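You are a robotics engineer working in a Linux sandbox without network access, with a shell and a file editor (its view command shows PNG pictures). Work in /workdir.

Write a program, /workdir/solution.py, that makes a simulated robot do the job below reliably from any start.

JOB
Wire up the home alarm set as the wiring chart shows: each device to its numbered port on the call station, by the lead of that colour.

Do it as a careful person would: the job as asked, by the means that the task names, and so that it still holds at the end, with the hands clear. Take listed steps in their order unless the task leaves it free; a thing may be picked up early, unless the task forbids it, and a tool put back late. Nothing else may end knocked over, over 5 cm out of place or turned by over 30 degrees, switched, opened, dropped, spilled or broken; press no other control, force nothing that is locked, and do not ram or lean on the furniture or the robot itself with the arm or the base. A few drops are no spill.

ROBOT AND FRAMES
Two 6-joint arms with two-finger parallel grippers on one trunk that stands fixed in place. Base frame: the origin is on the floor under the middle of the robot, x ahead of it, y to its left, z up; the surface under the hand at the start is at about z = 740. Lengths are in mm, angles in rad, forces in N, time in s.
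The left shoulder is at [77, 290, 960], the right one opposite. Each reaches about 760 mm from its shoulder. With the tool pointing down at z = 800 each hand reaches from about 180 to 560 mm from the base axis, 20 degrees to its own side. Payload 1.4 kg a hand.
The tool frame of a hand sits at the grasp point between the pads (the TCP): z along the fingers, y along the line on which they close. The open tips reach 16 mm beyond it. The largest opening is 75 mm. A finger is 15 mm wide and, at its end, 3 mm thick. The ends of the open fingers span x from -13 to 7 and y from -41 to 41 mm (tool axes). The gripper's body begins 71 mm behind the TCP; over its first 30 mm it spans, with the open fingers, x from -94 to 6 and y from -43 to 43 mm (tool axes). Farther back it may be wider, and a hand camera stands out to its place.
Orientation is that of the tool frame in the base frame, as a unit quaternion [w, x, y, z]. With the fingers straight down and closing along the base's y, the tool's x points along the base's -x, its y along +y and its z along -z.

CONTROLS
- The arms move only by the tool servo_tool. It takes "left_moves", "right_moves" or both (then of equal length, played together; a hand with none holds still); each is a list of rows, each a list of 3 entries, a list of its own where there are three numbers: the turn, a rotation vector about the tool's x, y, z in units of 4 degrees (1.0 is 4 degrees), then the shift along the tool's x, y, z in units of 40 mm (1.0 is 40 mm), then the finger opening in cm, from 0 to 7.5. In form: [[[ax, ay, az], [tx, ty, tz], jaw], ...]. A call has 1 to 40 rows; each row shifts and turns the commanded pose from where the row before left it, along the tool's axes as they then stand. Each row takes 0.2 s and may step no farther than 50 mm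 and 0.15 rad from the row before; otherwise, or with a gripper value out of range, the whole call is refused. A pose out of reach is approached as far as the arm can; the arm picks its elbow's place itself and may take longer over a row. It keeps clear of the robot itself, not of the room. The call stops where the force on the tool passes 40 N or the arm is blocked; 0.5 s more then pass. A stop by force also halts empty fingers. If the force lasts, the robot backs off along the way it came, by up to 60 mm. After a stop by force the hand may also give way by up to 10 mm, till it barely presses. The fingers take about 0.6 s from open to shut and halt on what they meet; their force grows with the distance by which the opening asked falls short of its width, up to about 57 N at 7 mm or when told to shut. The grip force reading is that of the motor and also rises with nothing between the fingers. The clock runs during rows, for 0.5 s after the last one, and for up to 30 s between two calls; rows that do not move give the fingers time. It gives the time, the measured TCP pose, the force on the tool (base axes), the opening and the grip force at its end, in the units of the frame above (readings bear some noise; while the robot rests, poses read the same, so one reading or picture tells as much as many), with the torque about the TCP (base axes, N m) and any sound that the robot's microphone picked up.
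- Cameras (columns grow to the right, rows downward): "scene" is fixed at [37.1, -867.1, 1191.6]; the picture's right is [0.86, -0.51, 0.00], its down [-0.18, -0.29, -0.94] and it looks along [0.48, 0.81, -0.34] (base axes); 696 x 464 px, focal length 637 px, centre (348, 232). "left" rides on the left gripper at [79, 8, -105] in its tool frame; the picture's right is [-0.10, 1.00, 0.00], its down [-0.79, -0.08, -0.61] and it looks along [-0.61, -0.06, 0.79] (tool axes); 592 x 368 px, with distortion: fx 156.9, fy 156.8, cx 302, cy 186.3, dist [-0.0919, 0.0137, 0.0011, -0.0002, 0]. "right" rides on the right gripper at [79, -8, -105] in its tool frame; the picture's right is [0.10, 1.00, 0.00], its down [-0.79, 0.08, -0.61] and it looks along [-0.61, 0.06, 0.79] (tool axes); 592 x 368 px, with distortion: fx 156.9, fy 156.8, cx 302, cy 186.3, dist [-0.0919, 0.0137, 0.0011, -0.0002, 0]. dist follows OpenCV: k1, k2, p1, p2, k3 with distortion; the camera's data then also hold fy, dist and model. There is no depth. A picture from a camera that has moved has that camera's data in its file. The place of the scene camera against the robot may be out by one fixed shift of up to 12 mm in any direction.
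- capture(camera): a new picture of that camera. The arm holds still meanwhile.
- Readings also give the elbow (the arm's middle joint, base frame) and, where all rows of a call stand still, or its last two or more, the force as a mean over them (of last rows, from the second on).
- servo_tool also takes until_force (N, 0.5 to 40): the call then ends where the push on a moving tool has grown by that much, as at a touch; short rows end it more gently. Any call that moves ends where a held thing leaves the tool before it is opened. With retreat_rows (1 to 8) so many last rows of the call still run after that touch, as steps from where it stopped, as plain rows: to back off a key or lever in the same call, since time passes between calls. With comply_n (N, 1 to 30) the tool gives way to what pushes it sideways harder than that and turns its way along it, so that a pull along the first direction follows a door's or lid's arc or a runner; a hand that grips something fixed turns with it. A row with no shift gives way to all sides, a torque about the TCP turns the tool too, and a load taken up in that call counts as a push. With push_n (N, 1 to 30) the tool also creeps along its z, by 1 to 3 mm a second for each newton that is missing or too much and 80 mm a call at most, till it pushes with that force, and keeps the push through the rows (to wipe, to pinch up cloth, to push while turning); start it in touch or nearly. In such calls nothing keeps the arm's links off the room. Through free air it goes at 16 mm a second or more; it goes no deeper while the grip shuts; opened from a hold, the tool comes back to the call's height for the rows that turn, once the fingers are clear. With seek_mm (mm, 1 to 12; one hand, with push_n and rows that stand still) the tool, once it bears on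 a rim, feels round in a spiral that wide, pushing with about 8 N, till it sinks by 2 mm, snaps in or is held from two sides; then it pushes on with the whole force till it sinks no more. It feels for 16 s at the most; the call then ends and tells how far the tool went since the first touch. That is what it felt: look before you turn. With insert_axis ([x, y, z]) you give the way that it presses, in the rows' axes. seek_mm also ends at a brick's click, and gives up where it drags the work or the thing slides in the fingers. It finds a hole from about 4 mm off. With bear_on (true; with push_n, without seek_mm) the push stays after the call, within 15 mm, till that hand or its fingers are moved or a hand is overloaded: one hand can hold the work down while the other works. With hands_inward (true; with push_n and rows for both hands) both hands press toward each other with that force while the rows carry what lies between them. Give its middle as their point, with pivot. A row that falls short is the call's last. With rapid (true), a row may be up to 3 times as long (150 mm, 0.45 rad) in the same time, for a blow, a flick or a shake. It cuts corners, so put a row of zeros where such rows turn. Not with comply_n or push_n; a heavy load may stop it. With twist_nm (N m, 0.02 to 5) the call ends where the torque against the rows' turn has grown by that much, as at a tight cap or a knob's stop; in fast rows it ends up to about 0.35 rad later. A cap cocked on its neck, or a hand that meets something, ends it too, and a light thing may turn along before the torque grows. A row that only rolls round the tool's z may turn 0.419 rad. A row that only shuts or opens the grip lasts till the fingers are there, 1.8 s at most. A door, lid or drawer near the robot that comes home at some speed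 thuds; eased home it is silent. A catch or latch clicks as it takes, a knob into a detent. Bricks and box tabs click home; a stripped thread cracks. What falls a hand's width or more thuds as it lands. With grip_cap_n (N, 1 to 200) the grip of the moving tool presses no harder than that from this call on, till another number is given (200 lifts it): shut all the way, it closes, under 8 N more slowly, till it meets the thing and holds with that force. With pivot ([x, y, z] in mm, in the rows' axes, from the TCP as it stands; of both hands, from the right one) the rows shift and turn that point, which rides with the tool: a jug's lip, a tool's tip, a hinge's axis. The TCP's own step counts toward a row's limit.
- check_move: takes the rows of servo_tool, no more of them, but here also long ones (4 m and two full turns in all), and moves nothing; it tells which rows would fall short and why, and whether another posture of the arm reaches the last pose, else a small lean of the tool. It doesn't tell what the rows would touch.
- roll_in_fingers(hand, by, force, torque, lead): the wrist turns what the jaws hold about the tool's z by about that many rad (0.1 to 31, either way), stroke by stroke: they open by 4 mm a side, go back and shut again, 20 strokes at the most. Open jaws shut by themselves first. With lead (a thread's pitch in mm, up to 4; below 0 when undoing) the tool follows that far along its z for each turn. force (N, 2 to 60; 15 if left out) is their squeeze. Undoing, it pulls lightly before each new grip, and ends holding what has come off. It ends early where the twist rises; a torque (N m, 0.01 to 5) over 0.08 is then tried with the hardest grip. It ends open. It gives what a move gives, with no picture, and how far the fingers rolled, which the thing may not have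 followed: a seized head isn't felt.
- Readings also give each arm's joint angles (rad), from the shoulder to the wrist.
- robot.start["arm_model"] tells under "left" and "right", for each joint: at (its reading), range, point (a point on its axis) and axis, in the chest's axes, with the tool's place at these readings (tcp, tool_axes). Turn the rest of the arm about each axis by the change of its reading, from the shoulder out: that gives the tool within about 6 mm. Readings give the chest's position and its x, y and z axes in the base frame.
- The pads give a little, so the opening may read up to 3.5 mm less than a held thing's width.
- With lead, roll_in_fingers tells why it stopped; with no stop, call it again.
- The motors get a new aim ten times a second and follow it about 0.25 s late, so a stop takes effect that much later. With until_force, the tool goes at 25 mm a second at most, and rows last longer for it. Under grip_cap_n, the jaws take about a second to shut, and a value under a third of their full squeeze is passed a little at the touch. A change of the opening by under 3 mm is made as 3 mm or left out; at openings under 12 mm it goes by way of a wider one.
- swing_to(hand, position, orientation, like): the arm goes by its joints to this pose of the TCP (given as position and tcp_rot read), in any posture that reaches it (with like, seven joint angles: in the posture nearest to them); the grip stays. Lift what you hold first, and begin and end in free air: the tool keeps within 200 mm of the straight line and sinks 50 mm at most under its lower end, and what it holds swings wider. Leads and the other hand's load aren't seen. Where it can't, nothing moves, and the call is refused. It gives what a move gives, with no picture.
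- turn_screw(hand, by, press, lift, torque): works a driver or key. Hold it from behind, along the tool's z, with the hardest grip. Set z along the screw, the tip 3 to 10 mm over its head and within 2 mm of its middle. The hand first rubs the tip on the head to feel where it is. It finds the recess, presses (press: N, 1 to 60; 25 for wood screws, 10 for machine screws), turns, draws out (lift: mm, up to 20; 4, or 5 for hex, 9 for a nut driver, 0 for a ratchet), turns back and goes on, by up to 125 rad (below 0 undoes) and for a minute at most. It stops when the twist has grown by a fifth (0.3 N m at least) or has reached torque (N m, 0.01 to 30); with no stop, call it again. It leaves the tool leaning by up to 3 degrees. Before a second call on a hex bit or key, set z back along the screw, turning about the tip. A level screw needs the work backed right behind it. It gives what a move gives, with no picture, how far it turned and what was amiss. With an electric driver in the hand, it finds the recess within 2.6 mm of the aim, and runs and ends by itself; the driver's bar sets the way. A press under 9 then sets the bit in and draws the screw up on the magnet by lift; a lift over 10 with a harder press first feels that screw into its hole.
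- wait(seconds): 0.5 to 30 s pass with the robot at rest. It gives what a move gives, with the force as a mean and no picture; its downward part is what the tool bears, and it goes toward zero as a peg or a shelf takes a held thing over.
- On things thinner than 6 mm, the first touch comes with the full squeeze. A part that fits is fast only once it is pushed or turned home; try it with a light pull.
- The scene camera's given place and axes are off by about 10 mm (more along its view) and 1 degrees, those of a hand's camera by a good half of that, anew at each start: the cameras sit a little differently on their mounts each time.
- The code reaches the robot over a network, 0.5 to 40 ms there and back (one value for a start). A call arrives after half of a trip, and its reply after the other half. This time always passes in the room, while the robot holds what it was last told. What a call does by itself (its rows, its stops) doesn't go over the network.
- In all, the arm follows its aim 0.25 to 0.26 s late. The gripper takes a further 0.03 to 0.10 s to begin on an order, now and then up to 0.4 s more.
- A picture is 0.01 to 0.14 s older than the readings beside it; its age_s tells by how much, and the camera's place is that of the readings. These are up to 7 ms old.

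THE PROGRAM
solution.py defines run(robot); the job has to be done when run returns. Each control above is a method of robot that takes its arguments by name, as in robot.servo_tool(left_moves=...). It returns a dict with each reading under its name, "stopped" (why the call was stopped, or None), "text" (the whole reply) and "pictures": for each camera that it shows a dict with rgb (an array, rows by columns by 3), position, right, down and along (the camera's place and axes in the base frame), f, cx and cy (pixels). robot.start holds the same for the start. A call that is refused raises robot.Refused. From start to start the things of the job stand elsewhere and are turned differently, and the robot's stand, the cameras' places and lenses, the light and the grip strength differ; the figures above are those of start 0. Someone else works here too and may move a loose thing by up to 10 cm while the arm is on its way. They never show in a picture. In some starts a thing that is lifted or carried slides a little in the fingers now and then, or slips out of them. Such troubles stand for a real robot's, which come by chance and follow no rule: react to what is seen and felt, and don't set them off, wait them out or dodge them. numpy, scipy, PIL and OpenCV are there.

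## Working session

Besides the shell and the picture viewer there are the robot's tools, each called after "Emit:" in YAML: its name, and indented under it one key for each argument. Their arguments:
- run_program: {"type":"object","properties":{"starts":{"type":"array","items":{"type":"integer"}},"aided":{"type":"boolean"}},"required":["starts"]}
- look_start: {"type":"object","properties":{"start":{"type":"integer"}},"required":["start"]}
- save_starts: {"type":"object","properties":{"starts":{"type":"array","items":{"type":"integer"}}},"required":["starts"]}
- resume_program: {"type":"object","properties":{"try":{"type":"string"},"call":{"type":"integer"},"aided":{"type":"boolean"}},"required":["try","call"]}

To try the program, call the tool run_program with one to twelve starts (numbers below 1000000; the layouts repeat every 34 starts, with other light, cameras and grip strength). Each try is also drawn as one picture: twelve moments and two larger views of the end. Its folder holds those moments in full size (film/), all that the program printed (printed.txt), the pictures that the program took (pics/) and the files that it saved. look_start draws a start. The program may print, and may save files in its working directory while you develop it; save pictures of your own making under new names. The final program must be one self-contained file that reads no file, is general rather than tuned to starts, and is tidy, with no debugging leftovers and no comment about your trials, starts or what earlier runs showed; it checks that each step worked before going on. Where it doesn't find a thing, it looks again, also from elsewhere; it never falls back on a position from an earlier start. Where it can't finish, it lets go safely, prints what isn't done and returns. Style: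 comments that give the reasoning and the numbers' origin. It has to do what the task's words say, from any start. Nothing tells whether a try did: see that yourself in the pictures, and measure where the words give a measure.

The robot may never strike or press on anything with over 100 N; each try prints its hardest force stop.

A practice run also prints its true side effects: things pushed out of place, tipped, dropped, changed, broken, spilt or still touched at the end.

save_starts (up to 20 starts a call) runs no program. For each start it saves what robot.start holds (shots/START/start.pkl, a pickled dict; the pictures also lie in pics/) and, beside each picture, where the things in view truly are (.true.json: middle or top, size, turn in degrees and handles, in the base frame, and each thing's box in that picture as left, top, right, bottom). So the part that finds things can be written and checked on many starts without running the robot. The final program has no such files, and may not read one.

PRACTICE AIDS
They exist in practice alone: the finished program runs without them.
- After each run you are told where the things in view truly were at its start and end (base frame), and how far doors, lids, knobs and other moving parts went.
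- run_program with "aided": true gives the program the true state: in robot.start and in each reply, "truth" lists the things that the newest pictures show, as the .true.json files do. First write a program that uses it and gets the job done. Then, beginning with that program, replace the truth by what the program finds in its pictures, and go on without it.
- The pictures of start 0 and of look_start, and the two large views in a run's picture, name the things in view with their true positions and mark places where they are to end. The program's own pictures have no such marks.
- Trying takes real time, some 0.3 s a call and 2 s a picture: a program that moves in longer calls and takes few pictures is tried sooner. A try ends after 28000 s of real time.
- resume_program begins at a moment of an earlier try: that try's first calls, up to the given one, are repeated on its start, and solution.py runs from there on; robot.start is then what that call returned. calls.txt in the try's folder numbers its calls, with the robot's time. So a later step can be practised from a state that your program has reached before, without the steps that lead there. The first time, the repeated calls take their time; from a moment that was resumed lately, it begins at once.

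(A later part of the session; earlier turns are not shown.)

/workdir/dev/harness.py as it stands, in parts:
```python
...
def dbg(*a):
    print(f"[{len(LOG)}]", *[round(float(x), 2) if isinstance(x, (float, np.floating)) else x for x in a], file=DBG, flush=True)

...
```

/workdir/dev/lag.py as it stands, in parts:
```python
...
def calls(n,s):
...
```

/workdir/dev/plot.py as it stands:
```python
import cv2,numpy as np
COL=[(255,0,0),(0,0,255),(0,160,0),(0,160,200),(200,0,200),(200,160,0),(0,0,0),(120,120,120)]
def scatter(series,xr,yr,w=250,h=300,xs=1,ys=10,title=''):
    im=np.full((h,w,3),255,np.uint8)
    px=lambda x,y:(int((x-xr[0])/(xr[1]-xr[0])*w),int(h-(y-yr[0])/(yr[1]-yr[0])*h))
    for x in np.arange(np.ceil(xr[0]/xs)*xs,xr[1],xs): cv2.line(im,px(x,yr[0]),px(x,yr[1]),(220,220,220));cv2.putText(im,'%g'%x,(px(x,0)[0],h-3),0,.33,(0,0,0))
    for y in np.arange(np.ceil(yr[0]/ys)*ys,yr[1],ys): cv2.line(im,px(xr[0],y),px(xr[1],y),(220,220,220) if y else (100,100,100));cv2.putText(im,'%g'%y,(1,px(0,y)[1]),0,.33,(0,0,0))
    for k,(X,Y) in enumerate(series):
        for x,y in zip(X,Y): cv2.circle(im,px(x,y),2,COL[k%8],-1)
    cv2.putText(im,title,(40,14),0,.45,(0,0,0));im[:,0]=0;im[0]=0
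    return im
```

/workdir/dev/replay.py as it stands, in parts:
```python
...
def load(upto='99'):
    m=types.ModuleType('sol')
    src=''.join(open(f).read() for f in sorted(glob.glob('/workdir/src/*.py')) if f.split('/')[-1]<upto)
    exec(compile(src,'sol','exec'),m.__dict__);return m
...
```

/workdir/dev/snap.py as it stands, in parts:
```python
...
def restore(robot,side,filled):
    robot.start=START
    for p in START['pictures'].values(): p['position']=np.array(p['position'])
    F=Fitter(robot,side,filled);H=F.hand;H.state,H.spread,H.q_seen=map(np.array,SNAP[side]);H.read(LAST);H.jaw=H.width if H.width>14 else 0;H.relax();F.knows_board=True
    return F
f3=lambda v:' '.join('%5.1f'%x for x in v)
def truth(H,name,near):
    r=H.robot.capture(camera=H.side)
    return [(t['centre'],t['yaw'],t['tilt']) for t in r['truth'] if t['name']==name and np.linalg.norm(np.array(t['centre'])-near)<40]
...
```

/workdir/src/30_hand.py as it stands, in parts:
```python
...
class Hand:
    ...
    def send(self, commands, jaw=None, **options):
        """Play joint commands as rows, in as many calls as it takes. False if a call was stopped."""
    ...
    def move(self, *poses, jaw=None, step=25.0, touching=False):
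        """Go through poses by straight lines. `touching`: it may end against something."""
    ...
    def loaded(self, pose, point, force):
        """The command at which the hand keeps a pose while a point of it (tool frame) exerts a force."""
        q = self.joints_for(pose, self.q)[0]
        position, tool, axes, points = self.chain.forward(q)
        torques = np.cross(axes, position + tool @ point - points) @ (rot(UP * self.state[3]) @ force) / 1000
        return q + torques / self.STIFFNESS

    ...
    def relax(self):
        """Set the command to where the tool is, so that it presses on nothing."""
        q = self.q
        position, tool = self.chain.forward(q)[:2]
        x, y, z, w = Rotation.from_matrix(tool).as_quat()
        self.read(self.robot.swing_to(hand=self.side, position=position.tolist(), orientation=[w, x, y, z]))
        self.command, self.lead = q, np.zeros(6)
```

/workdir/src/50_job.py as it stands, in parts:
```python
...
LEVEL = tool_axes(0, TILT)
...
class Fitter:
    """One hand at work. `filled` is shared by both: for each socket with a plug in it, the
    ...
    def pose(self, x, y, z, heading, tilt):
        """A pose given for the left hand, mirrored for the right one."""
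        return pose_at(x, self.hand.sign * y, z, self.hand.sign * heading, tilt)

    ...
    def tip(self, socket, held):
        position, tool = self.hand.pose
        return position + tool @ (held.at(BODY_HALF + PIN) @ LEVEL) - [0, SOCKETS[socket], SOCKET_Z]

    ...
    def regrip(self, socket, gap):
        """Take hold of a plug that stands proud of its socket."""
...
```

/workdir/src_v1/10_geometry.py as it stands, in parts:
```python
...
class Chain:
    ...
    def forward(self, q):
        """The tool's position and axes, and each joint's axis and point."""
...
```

```bash
cd /workdir && cat src/20_board.py src/40_leads.py
```

```text
# ------------------------------------------------------------------ the board

# The board's frame: the origin is on the table below the middle of the call
# station's front, x points into the sockets, y to the left and z up. The sizes
# below are those of the alarm set, measured from pictures taken all round it.
SOCKET_Z = 34.0
SOCKETS = {"door": 238.0, "smoke": 150.0, "port 1": 66.0, "port 2": 22.0,
           "port 3": -22.0, "port 4": -66.0, "gas": -137.8, "help": -224.6}

# Marks on the fronts, which lie in one plane: text ("" for a dot), y, z, width, height.
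NAMES = [("DOOR", 238.3, 52.3, 40.5, 9.7), ("SMOKE", 150.9, 52.3, 59.3, 11.6),
         ("1", 66.6, 54.3, 5.1, 17.1), ("2", 22.2, 54.6, 9.1, 17.4),
         ("3", -21.4, 54.7, 8.9, 17.3), ("4", -65.3, 54.5, 10.9, 20.2),
         ("GAS", -137.2, 52.2, 34.9, 11.8), ("HELP", -224.5, 51.7, 44.6, 11.2)]
LAMPS = [("", 238.2, 80.6, 8.6, 8.6), ("", -137.9, 69.2, 8.6, 8.6)]
MARKS = NAMES + LAMPS + [("", y, SOCKET_Z, 4.8, 4.8) for y in SOCKETS.values()]


def draw_mark(text, width, height):
    """A mark's ink at 1 mm a pixel, with 4 mm of blank around it."""
    if text:
        sheet = Image.new("L", (600, 200))
        ImageDraw.Draw(sheet).text((20, 20), text, 255, ImageFont.load_default(100), stroke_width=3)
    else:
        sheet = Image.new("L", (102, 102))
        ImageDraw.Draw(sheet).ellipse((1, 1, 100, 100), 255)
    ink = np.array(sheet.crop(sheet.getbbox()), np.float32) / 255
    rows, columns = ink.shape
    ink = cv2.copyMakeBorder(ink, 50, 50, 50, 50, cv2.BORDER_CONSTANT)
    ink = cv2.GaussianBlur(ink, (0, 0), sigmaX=0.4 * columns / width, sigmaY=0.4 * rows / height)
    half_w, half_h = int(width / 2 + 4), int(height / 2 + 4)
    y, x = np.mgrid[-half_h:half_h + 1, -half_w:half_w + 1].astype(np.float32)
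    return cv2.remap(ink, (x / width + 0.5) * columns + 49.5, (y / height + 0.5) * rows + 49.5,
                     cv2.INTER_LINEAR)


INK = [draw_mark(text, width, height) for text, _, _, width, height in MARKS]


def front_grid(y, z, half_w, half_h, step=1.0):
    """Points on the plane of the fronts, laid out as one sees them standing before it."""
    down, right = np.mgrid[-half_h:half_h + 1, -half_w:half_w + 1] * step
    return np.stack([np.zeros_like(right), y - right, z - down], -1)


def match_marks(view, radius):
    """[(point, pixel)] for each mark that shows within `radius` mm of where it should."""
    gray, faintest = view.rgb.mean(2), view.rgb.min(2)
    found = []
    for (text, y, z, _, _), ink in zip(MARKS, INK):
        point = np.array([0.0, y, z])
        pixels = view.project(point + np.array([[0, 0, 0], [0, 1, 0], [0, 0, 1]]))
        if view.pose[0][0] > -30 or not view.shows(pixels, 8).all():
            continue
        grain = 1 / np.linalg.norm(pixels[1:] - pixels[0], axis=1)  # mm a pixel
        if grain.max() > (4.5 if text else 3.0):
            continue
        rows, columns = ink.shape
        grid = front_grid(y, z, columns // 2 + radius, rows // 2 + radius)
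        blurred = cv2.GaussianBlur(ink, (0, 0), sigmaX=0.9 * grain[0], sigmaY=0.9 * grain[1])
        score = cv2.matchTemplate(-view.sample(gray, grid), blurred, cv2.TM_CCOEFF_NORMED)
        i, j = np.unravel_index(score.argmax(), score.shape)
        if score[i, j] < 0.7 or min(i, j) == 0 or max(i, j) == 2 * radius:
            continue
        # A finger, plug or cord in front of the mark has to cross its blank rim.
        patch = view.sample(faintest, grid[i:i + rows, j:j + columns])
        rim = np.r_[patch[0], patch[-1], patch[:, 0], patch[:, -1]]
        if rim.min() < 0.62 * np.median(rim) or np.median(rim) < 0.2 * np.percentile(faintest, 80):
            continue
        peak = [0.5 * (a - c) / (a - 2 * b + c) for a, b, c in (score[i, j - 1:j + 2], score[i - 1:i + 2, j])]
        found.append((point, view.project(point + [0, radius - j - peak[0], radius - i - peak[1]])))
    return found


def search_board(view):
    """Where the eight names show, as [(point, pixel)], when the board may be 150 mm and
    15 degrees from where the view's pose has it. The picture is laid on trial planes,
    and the row of names is slid, stretched and slanted over each."""
    gray = cv2.GaussianBlur(view.rgb.mean(2), (0, 0), 0.5)
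    inks = [cv2.GaussianBlur(ink, (0, 0), 2.0)[::2, ::2] for ink in INK[:len(NAMES)]]
    places = np.array([name[1:3] for name in NAMES]) - [0, 54]
    grid = front_grid(0, 54, 240, 55, 2.0)
    best, pixels = 0.0, None
    for depth in range(-120, 121, 40):
        for yaw in np.radians(np.arange(-15, 16, 6)):
            plane = grid @ rot(UP * yaw).T + [depth, 0, 0]
            flat = -view.sample(gray, plane)
            scores = []
            for ink in inks:
                i, j = ink.shape[0] // 2, ink.shape[1] // 2
                padded = cv2.copyMakeBorder(flat, i, i, j, j, cv2.BORDER_REPLICATE)
                scores.append(cv2.matchTemplate(padded, ink, cv2.TM_CCOEFF_NORMED))
            loose = [cv2.dilate(np.maximum(s, 0) ** 2, np.ones((3, 5))) for s in scores]
            for scale in np.arange(0.93, 1.08, 0.02):
                for slant in np.radians(np.arange(-8, 8.1, 1.0)):
                    at = np.rint([[20 - 0.5 * scale * (z + y * slant), 135 - 0.5 * scale * y]
                                  for y, z in places]).astype(int)
                    total = sum(s[i:i + 70, j:j + 210] for s, (i, j) in zip(loose, at))
                    if total.max() > best:
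                        best, pixels = total.max(), []
                        for s, (i, j) in zip(scores, at + np.unravel_index(total.argmax(), total.shape)):
                            near = s[i - 1:i + 2, j - 2:j + 3]
                            a, b = np.unravel_index(near.argmax(), near.shape)
                            pixels.append(view.project(plane[i + a - 1, j + b - 2]) if near.max() > 0.55 else None)
    return [(np.array([0.0, name[1], name[2]]), pixel)
            for name, pixel in zip(NAMES, pixels or []) if pixel is not None]


def find_tip(view, pixel, radius):
    """The end of the dark finger near a pixel, if plain table lies behind it.
    The camera is upside down, so the fingers point to the picture's top."""
    left, top = np.rint(pixel).astype(int) - radius
    patch = view.rgb[top:top + 2 * radius + 12, left:left + 2 * radius + 1].max(2)
    patch = cv2.resize(patch, None, fx=4, fy=4, interpolation=cv2.INTER_CUBIC)
    dark, light = np.percentile(patch[-24:], 5), np.median(patch[:24])
    if light < 1.7 * dark:
        return None
    _, labels, stats, _ = cv2.connectedComponentsWithStats(np.uint8(patch < (dark + light) / 2))
    rows, columns = np.nonzero(labels == 1 + stats[1:, cv2.CC_STAT_AREA].argmax())
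    if rows.min() < 6 or rows.max() < len(patch) - 1:
        return None
    return np.array([left + (columns[rows <= rows.min() + 4].mean() + 0.5) / 4 - 0.5, top + rows.min() / 4 - 0.5])


# ------------------------------------------------------------------ the leads

# Hue (degrees), tolerance and saturation of each lead, with the table taken as grey.
# Yellow's tolerance is narrow because wood lies at hues up to 35.
COLOURS = {"red": (2, 13, 0.66), "yellow": (46, 11, 0.68), "green": (130, 40, 0.52), "blue": (225, 25, 0.6)}

# A plug along its axis, from the middle of its round body: the cord's sleeve behind, the pin ahead.
BODY_RADIUS, BODY_HALF, SLEEVE, PIN, CORD_RADIUS = 6.0, 14.0, 10.0, 14.0, 2.0
MIDDLE = 38  # so many steps of 5 mm lead from a plug's middle to the middle of the 340 mm cord


class Plug:
    def __init__(self, middle, heading, pitch=0.0):
        self.middle, self.heading, self.pitch = np.array(middle, float), wrap(heading), pitch

    @property
    def axis(self):
        return np.cos(np.radians(self.pitch)) * ahead(self.heading) + np.sin(np.radians(self.pitch)) * UP

    def at(self, along):
        return self.middle + along * self.axis


def tint(view, colour):
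    """Per pixel: how much of a lead's colour it has (in proportion to the share that the lead
    covers), and how pure that is (1 on the lead, whatever the shade)."""
    if colour not in view.tints:
        x, y = np.mgrid[-200:-10:8.0, -300:300:8.0]
        points = np.stack([x, y + np.clip(view.pose[0][1], -250, 150), 0 * x], -1)
        table = view.sample(view.rgb, points)[view.shows(view.project(points))]
        if len(table) < 50:
            table = view.rgb[:len(view.rgb) // 2].reshape(-1, 3)
        white = np.median(table[table.min(1) >= np.percentile(table.min(1), 40)], 0)
        # The window's light is bluer than the lamp's, so white may differ by a tenth from place to place.
        local = (cv2.medianBlur(np.uint8(view.rgb), 41) + 1.0) / white
        local = np.clip(local / local.mean(2, keepdims=True), 0.9, 1.1)
        image = cv2.GaussianBlur(np.float32(view.rgb / white / local), (0, 0), 0.5)
        hue, saturation, value = cv2.split(cv2.cvtColor(image, cv2.COLOR_RGB2HSV))
        wanted, tolerance, full = COLOURS[colour]
        amount = saturation * value * np.clip(2.5 - 2.5 * np.abs(wrap(hue - wanted)) / tolerance, 0, 1)
        view.tints[colour] = amount, np.clip(amount / np.maximum(value, 0.3) / full, 0, 1)
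    return view.tints[colour]


def table_grid(step, z):
    x, y = np.mgrid[-250:340:step, -515:560:step]
    return np.stack([x, y, np.full_like(x, z)], -1)


def likeness(view, colour, middles, axes):
    """How well plugs with these middles and axes (n by 3) explain the picture, up to 1: a body
    of the lead's colour, bare beside and before it, and the thinner sleeve behind it."""
    across = np.cross(axes, middles - view.pose[0])
    across /= np.linalg.norm(across, axis=1)[:, None]

    def purity(along, aside):
        along, aside = (np.ravel(a)[:, None] for a in np.meshgrid(along, aside))
        points = middles[:, None] + along * axes[:, None] + aside * across[:, None]
        return view.sample(tint(view, colour)[1], points)

    body = np.sort(purity([-10, -3, 3, 10], [-3, 3]), 1)[:, :7].mean(1)
    left, right = purity([-10, 0, 10], [11]).mean(1), purity([-10, 0, 10], [-11]).mean(1)
    # Seen at a slant, the body's ends cover more of the line that it lies on.
    sight = middles - view.pose[0]
    sight /= np.linalg.norm(sight, axis=1)[:, None]
    cosine = np.abs(np.sum(sight * axes, 1))
    cover = (BODY_RADIUS * cosine / np.sqrt(1.001 - cosine ** 2))[:, None] * axes
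    middles = middles + cover
    before = purity([19, 23], [-2, 2]).mean(1)
    middles = middles - 2 * cover
    sleeve, bare = purity([-19, -23], [0]).mean(1), purity([-21], [-7, 7]).mean(1)
    return (body - 0.6 * np.minimum(left, right) - 0.25 * np.maximum(left, right)
            - 0.4 * before - 0.3 * bare - 0.5 * np.maximum(0, 0.75 * body - sleeve))


def find_plugs(view, colour, near=None):
    """Plugs of a colour that lie on the table, the likeliest first; with `near`, only
    those within 25 mm of that point."""
    grid = table_grid(2.5, BODY_RADIUS)
    usable = np.linalg.norm(grid - view.pose[0], axis=2) < 2.6 * view.pose[0][2] + 60
    usable &= (grid[..., 0] < -8) | (np.abs(grid[..., 1]) > 270)  # not on the board
    if near is not None:
        usable &= np.linalg.norm(grid - near, axis=2) < 25
    thick = cv2.erode(view.sample(tint(view, colour)[1], grid), np.ones((3, 3)))
    spots = grid[usable & (thick > 0.4)]
    spots = spots[::1 + len(spots) // 2000]
    if not len(spots):
        return []
    headings = np.arange(0, 360, 12.0)
    scores = np.array([likeness(view, colour, spots, np.tile(ahead(h), (len(spots), 1))) for h in headings])
    plugs = []
    while scores.max() > 0.3 and len(plugs) < 4:
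        turn, spot = np.unravel_index(scores.argmax(), scores.shape)
        plug = fit_plug([view], colour, Plug(spots[spot], headings[turn]), np.diag([4, 4, 0, 10, 0]))
        plug.score = likeness(view, colour, plug.middle[None], plug.axis[None])[0]
        offset = spots - plug.middle
        scores[:, (np.abs(offset @ plug.axis) < 26) & (np.abs(np.cross(offset, plug.axis)[:, 2]) < 9)] = 0
        scores[:, np.linalg.norm(spots - spots[spot], axis=1) < 6] = 0
        if plug.score > 0.4:
            plugs.append(plug)
    return sorted(plugs, key=lambda plug: -plug.score)


def outline_distance(view, plug, pixels, back, front):
    """How far pixels lie outside the outline of a cone on the plug's axis, whose ends
    are given as (place along the axis, radius)."""
    across = ahead(plug.heading + 90)
    angles = np.linspace(0, 2 * np.pi, 20, endpoint=False)[:, None]
    ring = 1.01 * (np.cos(angles) * across + np.sin(angles) * np.cross(plug.axis, across))
    corners = view.project(np.vstack([plug.at(along) + radius * ring for along, radius in (back, front)]))
    corners = corners[cv2.convexHull(corners.astype(np.float32), returnPoints=False).ravel()]
    edges = np.roll(corners, -1, 0) - corners
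    normals = edges[:, ::-1] * [1, -1] / (np.linalg.norm(edges, axis=1)[:, None] + 1e-9)
    return (pixels @ normals.T - np.sum(corners * normals, 1)).max(1)


def fit_plug(views, colour, guess, doubts):
    """Shift and turn a plug till its outline fits the pictures. Each row of `doubts` is a way in
    which the guess may be off, by about that much: x, y, z, heading and pitch."""
    doubts = np.array([row for row in doubts if np.any(row)], float)
    body = (-BODY_HALF, BODY_RADIUS), (BODY_HALF, BODY_RADIUS)
    back = (-BODY_HALF, BODY_RADIUS), (0.05 - BODY_HALF, BODY_RADIUS)
    sleeve = (-BODY_HALF - SLEEVE, 3.4), (-BODY_HALF, 3.8)
    cord = (-BODY_HALF - SLEEVE - 12, 4.0), (-BODY_HALF - SLEEVE, 2.5)

    def changed(amounts):
        change = amounts @ doubts
        return Plug(guess.middle + change[:3], guess.heading + change[3], guess.pitch + change[4])

    def misfit(amounts):
        plug, parts = changed(amounts), [amounts]
        for view, pixels, seen in patches:
            on_body, on_back, on_sleeve = (ndtr(-outline_distance(view, plug, pixels, *part))
                                           for part in (body, back, sleeve))
            covered = np.maximum(on_body, on_sleeve)
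            # The light may change evenly across the plug, and its back and sleeve have their own shades.
            facing = plug.axis @ (plug.middle - view.pose[0]) > 0
            shades = np.c_[covered[:, None] * np.c_[np.ones(len(pixels)), (pixels - pixels.mean(0)) / 10],
                           facing * on_back * (1 - on_sleeve), on_sleeve]
            shades, usual = np.vstack([shades, 0.5 * np.eye(5)]), np.r_[seen, 0.5, 0, 0, -0.15, 0]
            parts.append((shades @ np.linalg.lstsq(shades, usual, rcond=None)[0] - usual) / 0.2)
        return np.concatenate(parts)

    amounts = np.zeros(len(doubts))
    for _ in range(2):
        plug, patches = changed(amounts), []
        for view in views:
            middle = np.rint(view.project(plug.middle)).astype(int)
            pixels = np.mgrid[-45:46, -45:46].reshape(2, -1).T + middle
            pixels = pixels[view.shows(pixels, 0)]
            distance = outline_distance(view, plug, pixels, *body)
            keep = (distance < 4) & (outline_distance(view, plug, pixels, *cord) > 1)
            pixels, distance = pixels[keep], distance[keep]
            seen = tint(view, colour)[0][pixels[:, 1], pixels[:, 0]]
            if np.sum(distance < 0) > 10:
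                patches.append((view, pixels, seen / max(np.percentile(seen[distance < 0], 70), 0.05)))
        amounts = least_squares(misfit, amounts, loss="soft_l1", x_scale=0.3, max_nfev=15, ftol=1e-3).x
    return changed(amounts)


def purity_at(views, colour, points):
    """The purest that a colour shows at a grid of points in any of the views."""
    return np.max([view.sample(tint(view, colour)[1], points) for view in views], 0)


def trace_cord(views, colour, plug):
    """Points 5 mm apart from the plug's middle along its cord, as far as that shows and a little
    past the lead's middle at most. A beam search keeps the ways with most colour and least bending."""
    paths = np.array([[plug.at(-along) for along in range(0, 30, 5)]])
    paths[0, -1, 2] = CORD_RADIUS
    headings, scores = np.radians([plug.heading + 180]), np.zeros(1)
    turns = np.radians([-24, -14, -6, 0, 6, 14, 24])
    for _ in range(MIDDLE):
        angles = headings[:, None] + turns
        points = paths[:, -1:] + 5 * np.stack([np.cos(angles), np.sin(angles), 0 * angles], -1)
        totals = (scores[:, None] + purity_at(views, colour, points) - 2 * turns ** 2).ravel()
        points, angles, order = points.reshape(-1, 3), angles.ravel(), np.argsort(-totals)
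        alike = np.rint(np.c_[points[order, :2] / 1.5, angles[order] / 0.15])
        kept = order[np.sort(np.unique(alike, axis=0, return_index=True)[1])[:150]]
        paths = np.concatenate([paths[kept // len(turns)], points[kept, None]], 1)
        headings, scores = angles[kept], totals[kept]
    shown = np.cumsum(purity_at(views, colour, paths[:1])[0] - 0.25)
    return paths[0, :shown.argmax() + 1]
```

```bash
cd /workdir && cat build.py; ls dev exp; cat exp/p2.py; cat dev/snap.py; cat dev/sum.py; ls runs | tail -30
```

```text
import sys,glob
mode=sys.argv[1] if len(sys.argv)>1 else 'dev'
files=sorted(glob.glob('/workdir/src/*.py'))
src=''.join(open(f).read() for f in files)
if mode=='final':
    src=''.join(l for l in src.splitlines(True) if not l.lstrip().startswith('dbg(') and not l.rstrip().endswith('# DEV'))
else:
    for f in sys.argv[2:]: src+='\n\n'+open(f).read()
    src+=open('/workdir/dev/harness.py').read()
compile(src,'solution.py','exec')
open('/workdir/solution.py','w').write(src)
print(len(src.splitlines()),'lines')
dev:
ALL.pkl
GAP.pkl
LAG.pkl
SV.pkl
V.pkl
V2.pkl
V3.pkl
aim.py
aimall.py
ba.py
base.py
boot.py
col.py
geo.py
harness.py
kinfit.py
kinfit2.py
lag.py
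lagfit.py
lay.py
laydraw.py
m.py
mkviews.py
mont.py
plot.py
replay.py
snap.py
sum.py
t_aim.py
t_block.py
t_box.py
t_cal.py
t_close.py
t_cord.py
t_find.py
t_gap.py
t_gap2.py
t_held.py
t_noise.py
t_plug.py
t_pur.py
t_stiff.py
t_touch.py
t_tow.py
t_tow2.py
t_track.py
tips.py
top.py

exp:
common.py
e1.py
e2.py
e3.py
e4.py
e5.py
e6.py
p1.py
p2.py
snap.py
def run(robot):
    F=restore(robot,'left',{});H=F.hand;s='door'
    held=F.regrip(s,5);T=lambda:truth(H,'green plug',[458,238,774])
    dbg('start',f3(F.tip(s,held)),T())
    base=H.pose
    P=lambda fx,fz:H.loaded(base,held.middle@LEVEL,np.array([fx,0,fz]))
    J=np.array([H.loaded(base,held.middle@LEVEL,v)-H.q for v in np.eye(3)]);dbg(1000*J)
    for fx,fz in ((11,0),(11,4),(11,8)):
        c=P(fx,fz);H.send(list(np.linspace(H.command,c,4)[1:])+[c]*3)
        dbg('hold',fx,fz,f3(F.tip(s,held)),'F',f3(H.force),'T',H.reply['left_ft_torque'],str(H.reply['stopped'])[:18],H.reply.get('heard'),T())
        H.relax()
    for fx,fz in ((15,4),(18,4),(20,4),(22,4),(24,4),(27,4),(30,4)):
        c=P(fx,fz);c0=H.command;t=H.reply['time'];H.send(list(np.linspace(c0,c,7)[1:])+[c]*6+list(np.linspace(c,c0,7)[1:]))
        dbg('up-down',fx,fz,f3(F.tip(s,held)),'F',f3(H.force),str(H.reply['stopped'])[:18],H.reply.get('heard'),H.reply['time']-t,T())
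        if H.reply.get('heard'):break
        H.relax()
import sys;sys.path.insert(0,'dev')
from replay import *
S=load('45');n,s=map(int,sys.argv[1].split(':'));k=int(sys.argv[2]);D=loadrun(n,s);O={}
for side in('left','right'):
    H=S.Hand(Fake(D['start']),side);st=(H.state,H.spread,H.q_seen)
    for H,v in looks(S,D,side):
        if v.e['num']>k:break
        st=(H.state.copy(),H.spread.copy(),H.q_seen.copy())
    O[side]=[x.tolist() for x in st]
last=[e['r'] for e in D['log'][:k] if 'left_position' in e.get('r',{})][-1]
st=dict(D['start']);st.pop('truth',None);st['pictures']={c:{a:(np.asarray(b).tolist() if a in('position','right','down','along') else None) for a,b in p.items()} for c,p in st['pictures'].items()}
last={a:b for a,b in last.items() if a.startswith(('left','right'))}
open('exp/snap.py','w').write('from numpy import array\nSNAP=%r\nSTART=%r\nLAST=%r\n'%(O,st,last)+'''
def restore(robot,side,filled):
    robot.start=START
    for p in START['pictures'].values(): p['position']=np.array(p['position'])
    F=Fitter(robot,side,filled);H=F.hand;H.state,H.spread,H.q_seen=map(np.array,SNAP[side]);H.read(LAST);H.jaw=H.width if H.width>14 else 0;H.relax();F.knows_board=True
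    return F
f3=lambda v:' '.join('%5.1f'%x for x in v)
def truth(H,name,near):
    r=H.robot.capture(camera=H.side)
    return [(t['centre'],t['yaw'],t['tilt']) for t in r['truth'] if t['name']==name and np.linalg.norm(np.array(t['centre'])-near)<40]
''')
import sys,glob,re,pickle;import numpy as np
ALL=pickle.load(open('/workdir/dev/ALL.pkl','rb'))
n=int(sys.argv[1]);C=[];T=[]
for d in sorted(glob.glob('/workdir/runs/%03d_*'%n),key=lambda d:int(d.split('start')[1])):
    try:t=open(d+'/dbg.txt').read()
    except: print(d,'no dbg');continue
    ev=[]
    for l in t.splitlines():
        m=re.match(r'\[(\d+)\]\s+(.*)',l)
        if not m: ev+=[l[-150:]] if "Error" in l or "Trouble:" in l else [];continue
        k,b=m.groups()
        if b.startswith('tow'): ev.append(f'{k}:tow {b.split()[1][0]}')
        elif b.startswith('MISS'): ev.append(f'{k}:MISS')
        elif b.startswith('TROUBLE'): ev.append(f'{k}:<{b[8:]}>')
        elif b.startswith('pushed'): ev.append('S' if b.endswith('True') else f'{k}:nosnap')
        elif b.startswith('gap'):
            g=-float(b.split('[')[1].split()[0])
            if g>2 or float(b.split(']')[1].split()[0])<0.6: ev.append(f'{k}:gap{g:.1f}/{b.split("]")[1].split()[0]}')
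        elif b.startswith('!') and 'None' not in b[:22]: ev.append(f'{k}:stop({"blocked" if "blocked" in b else "force" if "force" in b else b[:90]})')
        elif b.startswith('!') and 'thud' in b: ev.append(f'{k}:thud')
        elif b.startswith('tip  ctl'): C.append([float(x) for x in b.split('[')[1].strip(' ]').split()])
        elif b.startswith('cpu'): ev.append(f'({k} calls)')
    seen={};ev=[e for e in ev if "<" not in e or seen.setdefault(e.split(":",1)[1],[]).append(1) or len(seen[e.split(":",1)[1]])<3];print(d.split("start")[1]+":",*ev)
if C: C=np.array(C);print('ctl mean',C.mean(0).round(1),'sd',C.std(0).round(1),'max',np.abs(C).max(0))
012_start9
013_start12
013_start13
013_start14
013_start15
013_start16
013_start17
013_start18
013_start19
013_start2
013_start20
013_start21
013_start3
014_start0
014_start2
015_start2
016_start10
016_start19
016_start2
016_start21
016_start4
016_start8
017_start10
017_start17
017_start19
017_start20
017_start21
017_start4
018_start4
019_start4
```

```bash
cd /workdir && cat > exp/p3.py <<'EOF'
def run(robot):
    F=restore(robot,'left',{});H=F.hand;s='door'
    held=F.regrip(s,5);T=lambda:truth(H,'green plug',[458,238,774])
    dbg('start',f3(F.tip(s,held)),T())
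    for fx in (12,15,18,21,23):
        base=H.pose
        P=lambda f:H.loaded(base,held.middle@LEVEL,np.array(f,float))
        a=np.linspace(0,2*np.pi,29)
        fs=[(fx*k/4,0,0) for k in (1,2,3)]+[(fx,3*np.sin(3*t),-1-4*np.sin(2*t)) for t in a]+[(fx*k/4,0,0) for k in (3,2,1,0)]
        t=H.reply['time'];H.send([P(f) for f in fs])
        dbg('wiggle',fx,f3(F.tip(s,held)),'F',f3(H.force),str(H.reply['stopped'])[:18],H.reply.get('heard'),round(H.reply['time']-t,1),T())
        if H.reply.get('heard'):break
        H.relax()
EOF
python build.py dev exp/snap.py exp/p3.py; cat dev/harness.py
```

```text
1167 lines


# ------------------------------------------------------------------ DEV harness
import pickle, time, traceback
np.set_printoptions(suppress=True, linewidth=200, precision=1)
LOG = []
DBG = open('dbg.txt', 'w')
def dbg(*a):
    print(f"[{len(LOG)}]", *[round(float(x), 2) if isinstance(x, (float, np.floating)) else x for x in a], file=DBG, flush=True)

class Proxy:
    def __init__(s, robot):
        s.robot, s.start, s.Refused = robot, robot.start, robot.Refused
    def __getattr__(s, name):
        def call(**kw):
            e = dict(name=name, kw=kw); LOG.append(e)
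            try:
                r = getattr(s.robot, name)(**kw)
            except s.Refused as x:
                e['refused'] = str(x); raise
            e['r'] = {k: v for k, v in r.items() if k != 'pictures'}
            e['r']['pictures'] = {c: {k: v for k, v in p.items() if k != 'rgb'} for c, p in (r.get('pictures') or {}).items()}
            if r.get('stopped') or 'heard' in r.get('text', '') or 'click' in r.get('text', '') or 'thud' in r.get('text', ''):
                dbg('  !', name, r.get('stopped'), '|', ' '.join(l for l in r['text'].split('\n') if not l.startswith(('left', 'right', 'chest', 'time', 'stopped'))))
            return r
        return call

_run = run
def run(robot):
    t = time.process_time()
    try:
        _run(Proxy(robot))
    except Exception:
        dbg(traceback.format_exc()); print('CRASH', traceback.format_exc().splitlines()[-1])
    finally:
        dbg('cpu', round(time.process_time() - t))
        pickle.dump(dict(start=robot.start, log=LOG, extra=globals().get('EXTRA')), open('log.pkl', 'wb'))
```

Emit:
resume_program:
  try: "017_start4"
  call: 215
  aided: true

```text
start 4: the program ran to its end; ended at 316 s after 22 calls; force stops 0; side effects: alarm green lead b is still touched; picture: runs/020_start4/film.png
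truly, at the start (base frame, mm): green lead middle [573.0, 373.0, 745.0]; green plug middle [666.0, 407.0, 746.0], turned -70.0 degrees; green plug middle [684.0, 358.0, 746.0], turned -70.0 degrees; red lead middle [513.0, 378.0, 743.0]; red plug middle [616.0, 344.0, 746.0], turned -122.0 degrees; red plug middle [589.0, 300.0, 746.0], turned -122.0 degrees; yellow lead middle [273.0, -361.0, 741.0]; yellow plug middle [375.0, -323.0, 746.0], turned -83.0 degrees; yellow plug middle [381.0, -375.0, 746.0], turned -83.0 degrees; blue lead middle [558.0, -307.0, 743.0]; blue plug middle [669.0, -324.0, 746.0], turned -126.0 degrees; blue plug middle [639.0, -366.0, 746.0], turned -126.0 degrees; chestnut bar middle [495.0, 680.0, 748.0], turned -2.0 degrees
truly, at the end (base frame, mm): green lead middle [346.0, 269.0, 753.0]; green plug middle [423.0, 334.0, 746.0], turned -58.0 degrees; green plug middle [463.0, 238.0, 774.0], turned -89.0 degrees; red lead middle [367.0, 110.0, 759.0]; red plug middle [463.0, 66.0, 774.0], turned -90.0 degrees; red plug middle [463.0, 150.0, 774.0], turned -90.0 degrees; yellow lead middle [273.0, -361.0, 741.0]; yellow plug middle [375.0, -323.0, 746.0], turned -83.0 degrees; yellow plug middle [381.0, -375.0, 746.0], turned -83.0 degrees; blue lead middle [558.0, -307.0, 743.0]; blue plug middle [669.0, -324.0, 746.0], turned -126.0 degrees; blue plug middle [639.0, -366.0, 746.0], turned -126.0 degrees; medicine cup middle [370.0, -540.0, 760.0], turned -90.0 degrees; mist baffle middle [475.0, -530.0, 754.0], turned -90.0 degrees; air filter middle [395.0, -640.0, 754.0], turned -90.0 degrees; wiring chart middle [744.0, 46.0, 873.0], turned -86.0 degrees
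```

```bash
cd /workdir && cut -c1-220 runs/020_start4/dbg.txt
```

```text
[6] start   9.8  -0.8   0.9 [([458.0, 238.0, 774.0], -91.0, 91)]
[8] wiggle 12   9.8  -1.3   1.3 F  -0.5   0.6   1.7 None None 7.7 [([458.0, 238.0, 774.0], -90.0, 91)]
[11] wiggle 15  10.3  -1.7   1.5 F  -1.4   0.3   0.3 None None 7.7 [([459.0, 238.0, 774.0], -89.0, 91)]
[14] wiggle 18  11.1   0.0   1.8 F  -0.9  -1.1   1.2 None None 7.8 [([459.0, 237.0, 774.0], -89.0, 90)]
[17] wiggle 21  12.4  -1.2   2.9 F  -4.4   0.6   3.1 None None 7.9 [([461.0, 238.0, 775.0], -89.0, 88)]
[19]   ! servo_tool None | heard: snap stops so far: 5
[21] wiggle 23  15.0  -0.7   3.2 F   0.8  -1.3  -0.9 None None 9.5 [([463.0, 238.0, 774.0], -89.0, 89)]
[22] cpu 0
```

```bash
cd /workdir && cat dev/lag.py dev/lagfit.py dev/replay.py | cut -c1-260; cat dev/t_close.py | cut -c1-260
```

```text
import sys;sys.path.insert(0,'dev')
from replay import *
S=load('45')
def calls(n,s):
    D=pickle.load(open('runs/%03d_start%d/log.pkl'%(n,s),'rb'));O=[]
    for side in ('left','right'):
        H=S.Hand(Fake(D['start']),side);cmd=H.q.copy()
        for k,e in enumerate(D['log']):
            if 'r' not in e: continue
            if e['name']=='swing_to' and e['kw']['hand']==side: cmd=H.q.copy();H.read(e['r']);O.append(dict(k=k+1,side=side,kind='swing',q=H.q,cmd=cmd[None],q0=cmd,force=H.force,r=e['r'],H=H))
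            elif e['name']=='servo_tool' and side+'_moves' in e['kw']:
                p,R=H.chain.forward(cmd)[:2];C=[cmd]
                for a,t,j in e['kw'][side+'_moves']:
                    p=p+R@np.array(t)*40;R=R@S.rot(np.radians(4)*np.array(a));C.append(H.chain.inverse((p,R),C[-1])[0])
                q0=H.q;H.read(e['r']);cmd=H.q if e['r']['stopped'] else C[-1]
                O.append(dict(k=k+1,side=side,kind='stop' if e['r']['stopped'] else 'push' if 'push_n' in e['kw'] else 'move',q=H.q,q0=q0,cmd=np.array(C),force=H.force,r=e['r'],lev=H.levers(H.q),H=H))
    return O
if __name__=='__main__':
    np.set_printoptions(precision=0)
    for c in calls(int(sys.argv[1]),int(sys.argv[2])):
        if int(sys.argv[3])<=c['k']<=int(sys.argv[4]):
            C=c['cmd'];f=lambda v:' '.join('%4.0f'%x for x in v)
            print('%3d'%c['k'],c['kind'],'%2d'%len(C),'lag',f(1000*(C[-1]-c['q'])),'| moved',f(1000*(c['q']-c['q0'])),'| last',f(1000*(C[-1]-C[max(0,len(C)-4)])),'| q',f(100*c['q']),[l for l in c['r']['text'].split('\n') if 'short' in l or 'reach' in l or 'cle
import sys;sys.path.insert(0,'dev')
from lag import *
from plot import *;from mont import mont
R=[]
for a in sys.argv[1:]:
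    n,s=map(int,a.split(':'));bad={}
    for c in calls(n,s):
        if 'out of reach' in c['r']['text']: bad[c['side']]=True
        if c['kind'] in('swing','stop'): bad[c['side']]=False
        if c['kind']!='move' or bad.get(c['side']): continue
        p=c['r'][c['side']+'_position']
        if p[2]<768: continue
        C=c['cmd'];lag=C[-1]-c['q']
        if np.abs(lag).max()>0.06: continue
        R.append(dict(key=(s,c['side']),lag=lag,moved=c['q']-c['q0'],last=C[-1]-C[max(0,len(C)-4)],v=C[-2]-C[-3],lev=c['lev']+[3.5,2.5,0.5],q=c['q']))
pickle.dump(R,open('dev/LAG.pkl','wb'))
keys=sorted({r['key'] for r in R});A=[];B=[]
for j in range(6):
    Ls=[[r for r in R if r['key']==key and abs(r['last'][j])>0.008 and r['last'][j]*r['moved'][j]>0 and abs(r['moved'][j])>0.008] for key in keys]
    A.append(scatter([([r['lev'][[0,0,1,2,2,2][j]] for r in L],[1000*r['lag'][j] for r in L]) for L in Ls],[(0,6),(0,6),(0,5),(-1,2),(-1,2),(-1,2)][j],(-45,45),title='j%d lever'%(j+1)))
    B.append(scatter([([1000*r['v'][j] for r in L],[1000*r['lag'][j] for r in L]) for L in Ls],(-120,120),(-45,45),xs=50,title='speed'))
mont(A+B,'view/m.png',6)
import sys,glob,pickle,types,time
import numpy as np
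np.set_printoptions(suppress=True,linewidth=200,precision=2)
def load(upto='99'):
    m=types.ModuleType('sol')
    src=''.join(open(f).read() for f in sorted(glob.glob('/workdir/src/*.py')) if f.split('/')[-1]<upto)
    exec(compile(src,'sol','exec'),m.__dict__);return m
class Fake:
    def __init__(s,start): s.start=start
    def capture(s,camera): return dict(pictures={camera:s.pic})
import cv2
def loadrun(n,s):
    sys.path.insert(0,'/workdir/dev')
    from m import picfiles
    run='/workdir/runs/%03d_start%d'%(n,s);D=pickle.load(open(run+'/log.pkl','rb'));P=picfiles(run)
    num=0;last=D['start']
    for e in D['log']:
        num+=1;e['num']=num
        if e['name']=='capture': e['file']=P.get(num);e['last']=last;e['cam']=e['kw']['camera']
        elif 'r' in e and 'left_position' in e['r']: last=e['r']
    return D
def pic(e):
    p=dict(e['r']['pictures'][e['cam']]);p['rgb']=cv2.imread(e['file'])[...,::-1].copy();return p
def looks(S,D,side,seat=2):
    rb=Fake(D['start']);H=S.Hand(rb,side);found=False;k=0
    for e in D['log']:
        if e['name']=='capture' and e['cam']==side:
            H.read(e['last']);rb.pic=pic(e);H.before=H.pose;v=H.look(not found);found|=bool(v.marks);v.e=e
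            if k==seat+1: H.seat_ok=H.learn_seat(v)
            k+=1
            yield H,v
import sys,re;sys.path.insert(0,'dev')
from replay import *
S=load('45');np.set_printoptions(precision=1)
for a in sys.argv[1:]:
    n,s=map(int,a.split(':'));D=loadrun(n,s);L=open('runs/%03d_start%d/dbg.txt'%(n,s)).read().splitlines()
    C={int(l[1:l.index(']')]):(l,L[i+1]) for i,l in enumerate(L) if ' closed ' in l}
    for side in('left','right'):
        for H,v in looks(S,D,side):
            k=v.e['num']
            if k+3 in C:
                p0=H.pose[0];q=H.q;o=[]
                for j in (1,2,3):
                    H.read(D['log'][k+j-1]['r']);o.append((H.pose[0]-np.r_[p0[:2],0],H.force[2]))
                tool=H.pose[1];H.q=q
                print(s,k,len(v.marks),'z0 %.1f'%p0[2],*['%s %4.1f'%(str(p[[0,2]]),f) for p,f in o],'w',H.width,'tilt %.0f'%np.degrees(np.arccos(-tool[2,2])),C[k+3][1].split('held')[-1][:24] if 'held' in C[k+3][1] else 'cord')
```

```bash
cd /workdir && cat > exp/f1.py <<'EOF'
def run(robot):
    F=Fitter(robot,'left',{});H=F.hand
    f=lambda v:' '.join('%4.0f'%(1000*x) for x in v)
    for place in ((-150,200,120,0,45),(-120,330,120,-60,45),(-150,100,110,0,45)):
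        H.move(F.pose(*place),step=40);c=H.command.copy();lags=[]
        sg=np.array([1,1,1,1,1,1.])
        for a in (1,-1,1,-1):
            t=c+a*sg*(H.FRICTION*1.5+0.008);H.send(list(np.linspace(H.command,t,4)[1:])+[t]);lags.append(t-H.q)
        L=np.array(lags)
        dbg('f',f((L[0]-L[1])/2),'|',f((L[2]-L[3])/2),'| s',f(L.mean(0)))
        for k in range(10):
            q=H.q;t=H.command+0.006*sg;H.send([t,t]);dbg('   dq',f(H.q-q),'| lag',f(t-H.q))
EOF
python build.py dev exp/f1.py
```

```text
1150 lines
```

Emit:
run_program:
  starts: [4,10]
  aided: true

```text
start 4: the program ran to its end; ended at 53 s after 45 calls; force stops 0; side effects: none; picture: runs/021_start4/film.png
truly, at the start (base frame, mm): green lead middle [573.0, 373.0, 745.0]; green plug middle [666.0, 407.0, 746.0], turned -70.0 degrees; green plug middle [684.0, 358.0, 746.0], turned -70.0 degrees; red lead middle [513.0, 378.0, 743.0]; red plug middle [616.0, 344.0, 746.0], turned -122.0 degrees; red plug middle [589.0, 300.0, 746.0], turned -122.0 degrees; yellow lead middle [273.0, -361.0, 741.0]; yellow plug middle [375.0, -323.0, 746.0], turned -83.0 degrees; yellow plug middle [381.0, -375.0, 746.0], turned -83.0 degrees; blue lead middle [558.0, -307.0, 743.0]; blue plug middle [669.0, -324.0, 746.0], turned -126.0 degrees; blue plug middle [639.0, -366.0, 746.0], turned -126.0 degrees; chestnut bar middle [495.0, 680.0, 748.0], turned -2.0 degrees
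truly, at the end (base frame, mm): green lead middle [573.0, 373.0, 745.0]; green plug middle [666.0, 407.0, 746.0], turned -70.0 degrees; green plug middle [684.0, 358.0, 746.0], turned -70.0 degrees; red lead middle [513.0, 378.0, 743.0]; red plug middle [616.0, 344.0, 746.0], turned -122.0 degrees; red plug middle [589.0, 300.0, 746.0], turned -122.0 degrees; yellow lead middle [273.0, -361.0, 741.0]; yellow plug middle [375.0, -323.0, 746.0], turned -83.0 degrees; yellow plug middle [381.0, -375.0, 746.0], turned -83.0 degrees; blue lead middle [558.0, -307.0, 743.0]; blue plug middle [669.0, -324.0, 746.0], turned -126.0 degrees; blue plug middle [639.0, -366.0, 746.0], turned -126.0 degrees; wiring chart middle [744.0, 46.0, 873.0], turned -86.0 degrees

start 10: the program ran to its end; ended at 52 s after 45 calls; force stops 0; side effects: none; picture: runs/021_start10/film.png
truly, at the start (base frame, mm): green lead middle [493.0, 485.0, 743.0]; green plug middle [598.0, 455.0, 746.0], turned -120.0 degrees; green plug middle [572.0, 410.0, 746.0], turned -120.0 degrees; red lead middle [369.0, 388.0, 743.0]; red plug middle [477.0, 403.0, 746.0], turned -96.0 degrees; red plug middle [472.0, 351.0, 746.0], turned -96.0 degrees; yellow lead middle [468.0, -312.0, 743.0]; yellow plug middle [558.0, -251.0, 746.0], turned -69.0 degrees; yellow plug middle [577.0, -300.0, 746.0], turned -69.0 degrees; blue lead middle [602.0, -297.0, 743.0]; blue plug middle [674.0, -217.0, 746.0], turned -90.0 degrees; blue plug middle [674.0, -269.0, 746.0], turned -90.0 degrees; medicine cup middle [370.0, -490.0, 760.0], turned -90.0 degrees; air filter middle [395.0, -590.0, 754.0], turned -90.0 degrees; mist baffle middle [475.0, -480.0, 754.0], turned -90.0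 degrees
truly, at the end (base frame, mm): green lead middle [493.0, 485.0, 743.0]; green plug middle [598.0, 455.0, 746.0], turned -120.0 degrees; green plug middle [572.0, 410.0, 746.0], turned -120.0 degrees; red lead middle [369.0, 388.0, 743.0]; red plug middle [477.0, 403.0, 746.0], turned -96.0 degrees; red plug middle [472.0, 351.0, 746.0], turned -96.0 degrees; yellow lead middle [468.0, -312.0, 743.0]; yellow plug middle [558.0, -251.0, 746.0], turned -69.0 degrees; yellow plug middle [577.0, -300.0, 746.0], turned -69.0 degrees; blue lead middle [602.0, -297.0, 743.0]; blue plug middle [674.0, -217.0, 746.0], turned -90.0 degrees; blue plug middle [674.0, -269.0, 746.0], turned -90.0 degrees; medicine cup middle [370.0, -490.0, 760.0], turned -90.0 degrees; air filter middle [395.0, -590.0, 754.0], turned -90.0 degrees; mist baffle middle [475.0, -480.0, 754.0], turned -90.0 degrees; wiring chart middle [750.0, 50.0, 873.0], turned -96.0 degrees
```

```bash
cd /workdir && head -22 runs/021_start4/dbg.txt; grep ' f ' runs/021_start4/dbg.txt runs/021_start10/dbg.txt -h; sed -n 2,11p runs/021_start10/dbg.txt
```

```text
[5] f   12   19    8   21   18   16 |    9   13   11   21   16   11 | s   -1    0   -3   -3    1   -1
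[6]    dq    1    0    1  -11    0   -1 | lag   -7   -3  -10  -12  -12   -7
[7]    dq    2   -0    2   -4    3    2 | lag   -3    3   -6   -2   -9   -3
[8]    dq    3    2   -1    2   -2    0 | lag   -0    8    1    2   -1    3
[9]    dq    0   -0    3   -3   -2    1 | lag    5   14    4   11    6    8
[10]    dq    4    8    1    2    2    5 | lag    7   12   10   15   10    8
[11]    dq    4    5    8    2    3    3 | lag    9   13    7   19   13   11
[12]    dq   10    6    4    3    9    9 | lag    5   14    9   21   10    9
[13]    dq   -0    4    5    5   -2    1 | lag   11   16   10   22   18   14
[14]    dq    7    8    2   12    6    5 | lag   10   14   14   15   18   15
[15]    dq    8   10   10   -0   15   11 | lag    8   10   10   22    9    9
[20] f    8   19   11   14   13   10 |    6   16   19   10   16   10 | s   -0   -3   -0    0   -4   -0
[21]    dq    3    0    1   -3    1    2 | lag   -1  -10  -17   -3  -13   -2
[22]    dq    3    2   -3    5   -1   -2 | lag    2   -6   -8   -2   -6    6
[23]    dq    1   -2    3   -5    2    3 | lag    7    2   -6    8   -2   10
[24]    dq    0    3   -1    6   -0    0 | lag   12    5    1    8    5   15
[25]    dq    8   -1    1    1    1    9 | lag   10   13    6   13   10   13
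[26]    dq    8   -1    3    5    6   10 | lag    8   19    9   14   10    8
[27]    dq    2    2    6   11    1    1 | lag   12   24    9    9   14   13
[28]    dq   10    6    8    4   11    9 | lag    8   24    7   10    9   10
[29]    dq    6    6    3    6    1    6 | lag    7   24   11   10   14    9
[30]    dq    6   10    3   12   10    3 | lag    7   20   13    4   10   12
[5] f   12   19    8   21   18   16 |    9   13   11   21   16   11 | s   -1    0   -3   -3    1   -1
[20] f    8   19   11   14   13   10 |    6   16   19   10   16   10 | s   -0   -3   -0    0   -4   -0
[35] f    6   20   13   14   13   10 |    9   12   16   14   13   12 | s    2   -2    3   -5    0    2
[5] f   11   12   14   16   17   15 |    8    9   16   17   16   12 | s   -0   -1   -3    2   -1    2
[20] f    9   23    7   19   14   14 |    8   16   13   15   18   12 | s    2    2   -1   -2   -5    0
[35] f    9   16   15   17   17   14 |   10   17    9   20   16   15 | s    5   -3   -2    5    2    6
[6]    dq   -0   -0    1   -2   -3   -1 | lag   -1   -5  -14   -7   -7   -3
[7]    dq    4    2   -2    1    5    3 | lag    1   -1   -6   -2   -6    1
[8]    dq    2   -1    2   -2   -2   -2 | lag    5    6   -2    6    2    8
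[9]    dq   -0   -0    1   -1   -0   -0 | lag   11   12    3   13    8   14
[10]    dq    4    1   -2    6    0    7 | lag   13   17   11   13   14   14
[11]    dq   10    9    3    1   10    6 | lag    9   13   14   18    9   14
[12]    dq    2    8    9   -1    0    5 | lag   13   11   11   25   15   14
[13]    dq    9    3    6    5    6    3 | lag    9   14   10   26   15   17
[14]    dq    4    3    5   17    7    6 | lag   11   17   12   15   15   17
[15]    dq    5    8    5    3    5    4 | lag   12   15   12   18   16   19
```

```bash
cd /workdir && cat > dev/fricfit.py <<'EOF'
import sys;sys.path.insert(0,'dev')
from lag import *
import os
if not os.path.exists('dev/FR.pkl'):
    R=[]
    for a in '16:2 16:4 16:8 16:10 16:19 16:21 17:4 17:10 17:17 17:19 17:21'.split():
        n,s=map(int,a.split(':'));bad={};prev={}
        for c in calls(n,s):
            sd=c['side']
            if 'out of reach' in c['r']['text']: bad[sd]=True
            if c['kind'] in('swing','stop'): bad[sd]=False
            p=c['r'][sd+'_position'];C=c['cmd'];lag=C[-1]-c['q']
            ok=c['kind']=='move' and not bad.get(sd) and np.abs(lag).max()<0.05 and p[2]>766
            pos,tool,axes,points=c['H'].chain.forward(c['q']);J=np.cross(axes,pos-points).T
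            r=dict(key=(n,s,sd),k=c['k'],C=C,q0=c['q0'],q=c['q'],J=J,ok=ok,w=c['r'][sd+'_grip_width'],p=np.array(p),lev=c.get('lev'),ja=np.array(c['r'][sd+'_joint angles']))
            R.append(r)
    pickle.dump(R,open('dev/FR.pkl','wb'))
R=pickle.load(open('dev/FR.pkl','rb'))
def sim(f,gain,keep,sel):
    E=[];s={}
    for r in R:
        b=s.get(r['key'],np.zeros(6))
        q=r['q0'].copy()
        for c in r['C'][1:]: q=np.clip(q,c-b-f,c-b+f)
        if r['ok']:
            e=r['q']-q
            if sel(r): E.append(np.r_[r['J']@e,1000*e])
            s[r['key']]=keep*b-gain*e
        else: s[r['key']]=keep*b
    return np.array(E)
small=lambda r:0.003<np.abs(r['q']-r['q0']).max()<0.12
big=lambda r:np.abs(r['q']-r['q0']).max()>0.12
if __name__=='__main__':
    np.set_printoptions(precision=1)
    F0=np.array([0.0085,0.021,0.017,0.02,0.0135,0.015])
    for sc in (0.6,0.7,0.8,0.9,1.0):
        for gain,keep in((0,0),(0.3,0.9),(0.6,0.9),(1,1)):
            E=sim(F0*sc,gain,keep,small);B=sim(F0*sc,gain,keep,big)
            print(sc,gain,len(E),np.sqrt((E**2).mean(0)),'| big',np.sqrt((B**2).mean(0))[:3],B.mean(0)[:3])
EOF
python dev/fricfit.py
```

```text
0.6 0 588 [ 3.9  1.5  3.5  3.9  9.2 10.4  8.8  5.5  4.5] | big [3.1 1.9 3.2] [-1.8 -0.  -1.4]
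0.6 0.3 588 [2.5 1.1 3.4 3.1 8.3 6.7 8.4 4.9 3.9] | big [2.7 1.8 2.7] [-0.7 -0.  -0.6]
0.6 0.6 588 [2.5 1.1 3.6 2.9 8.2 6.4 8.9 4.9 4.1] | big [2.8 1.9 2.8] [-0.6 -0.  -0.3]
0.6 1 588 [ 2.8  1.4  4.1  3.2  9.2  7.4 10.4  5.7  5.1] | big [3.3 2.3 3.3] [-0.2 -0.1  0. ]
0.7 0 588 [3.7 1.4 3.2 3.4 7.6 9.2 8.2 4.8 3.7] | big [2.9 1.9 3. ] [-1.8 -0.  -1.5]
0.7 0.3 588 [2.3 1.  2.9 2.8 6.9 6.  7.5 4.3 3.4] | big [2.4 1.8 2.4] [-0.7 -0.  -0.6]
0.7 0.6 588 [2.3 1.  3.1 2.7 7.  5.7 7.9 4.4 3.7] | big [2.5 1.9 2.5] [-0.6 -0.  -0.4]
0.7 1 588 [2.6 1.2 3.5 3.  7.9 6.7 9.1 5.2 4.8] | big [3.1 2.3 2.8] [-0.2 -0.   0. ]
0.8 0 588 [3.5 1.4 2.9 3.  6.2 8.2 7.9 4.3 3.3] | big [2.9 1.9 2.9] [-1.7 -0.  -1.5]
0.8 0.3 588 [2.2 0.9 2.5 2.6 5.8 5.4 7.  4.  3.2] | big [2.3 1.8 2.3] [-0.7  0.  -0.7]
0.8 0.6 588 [2.2 0.9 2.6 2.6 5.9 5.3 7.3 4.1 3.6] | big [2.4 1.9 2.3] [-0.5 -0.  -0.4]
0.8 1 588 [2.4 1.1 3.  3.  6.7 6.1 8.4 5.1 4.9] | big [2.9 2.3 2.6] [-0.1 -0.   0. ]
0.9 0 588 [3.3 1.4 2.8 2.9 5.2 7.3 8.  4.1 3.4] | big [2.9 1.9 2.9] [-1.7  0.  -1.6]
0.9 0.3 588 [2.2 0.9 2.2 2.6 4.8 5.1 7.  3.8 3.4] | big [2.3 1.8 2.3] [-0.7  0.  -0.7]
0.9 0.6 588 [2.1 1.  2.2 2.7 4.9 5.1 7.3 4.2 4. ] | big [2.4 2.  2.3] [-0.5  0.  -0.4]
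0.9 1 588 [2.3 1.2 2.6 3.1 5.8 5.9 8.3 5.2 5.3] | big [2.9 2.5 2.7] [-0.1  0.  -0. ]
1.0 0 588 [3.2 1.5 2.8 2.9 4.8 6.7 8.4 4.2 3.8] | big [3.  2.  3.1] [-1.7  0.  -1.7]
1.0 0.3 588 [2.2 1.  2.  2.7 4.1 5.  7.5 4.  3.9] | big [2.4 1.9 2.4] [-0.7  0.  -0.7]
1.0 0.6 588 [2.2 1.1 2.  2.8 4.3 5.  7.8 4.5 4.6] | big [2.5 2.1 2.4] [-0.5  0.  -0.5]
1.0 1 588 [2.3 1.3 2.2 3.3 5.  5.9 8.8 5.7 6.1] | big [3.2 2.6 3. ] [-0.1  0.  -0. ]
```

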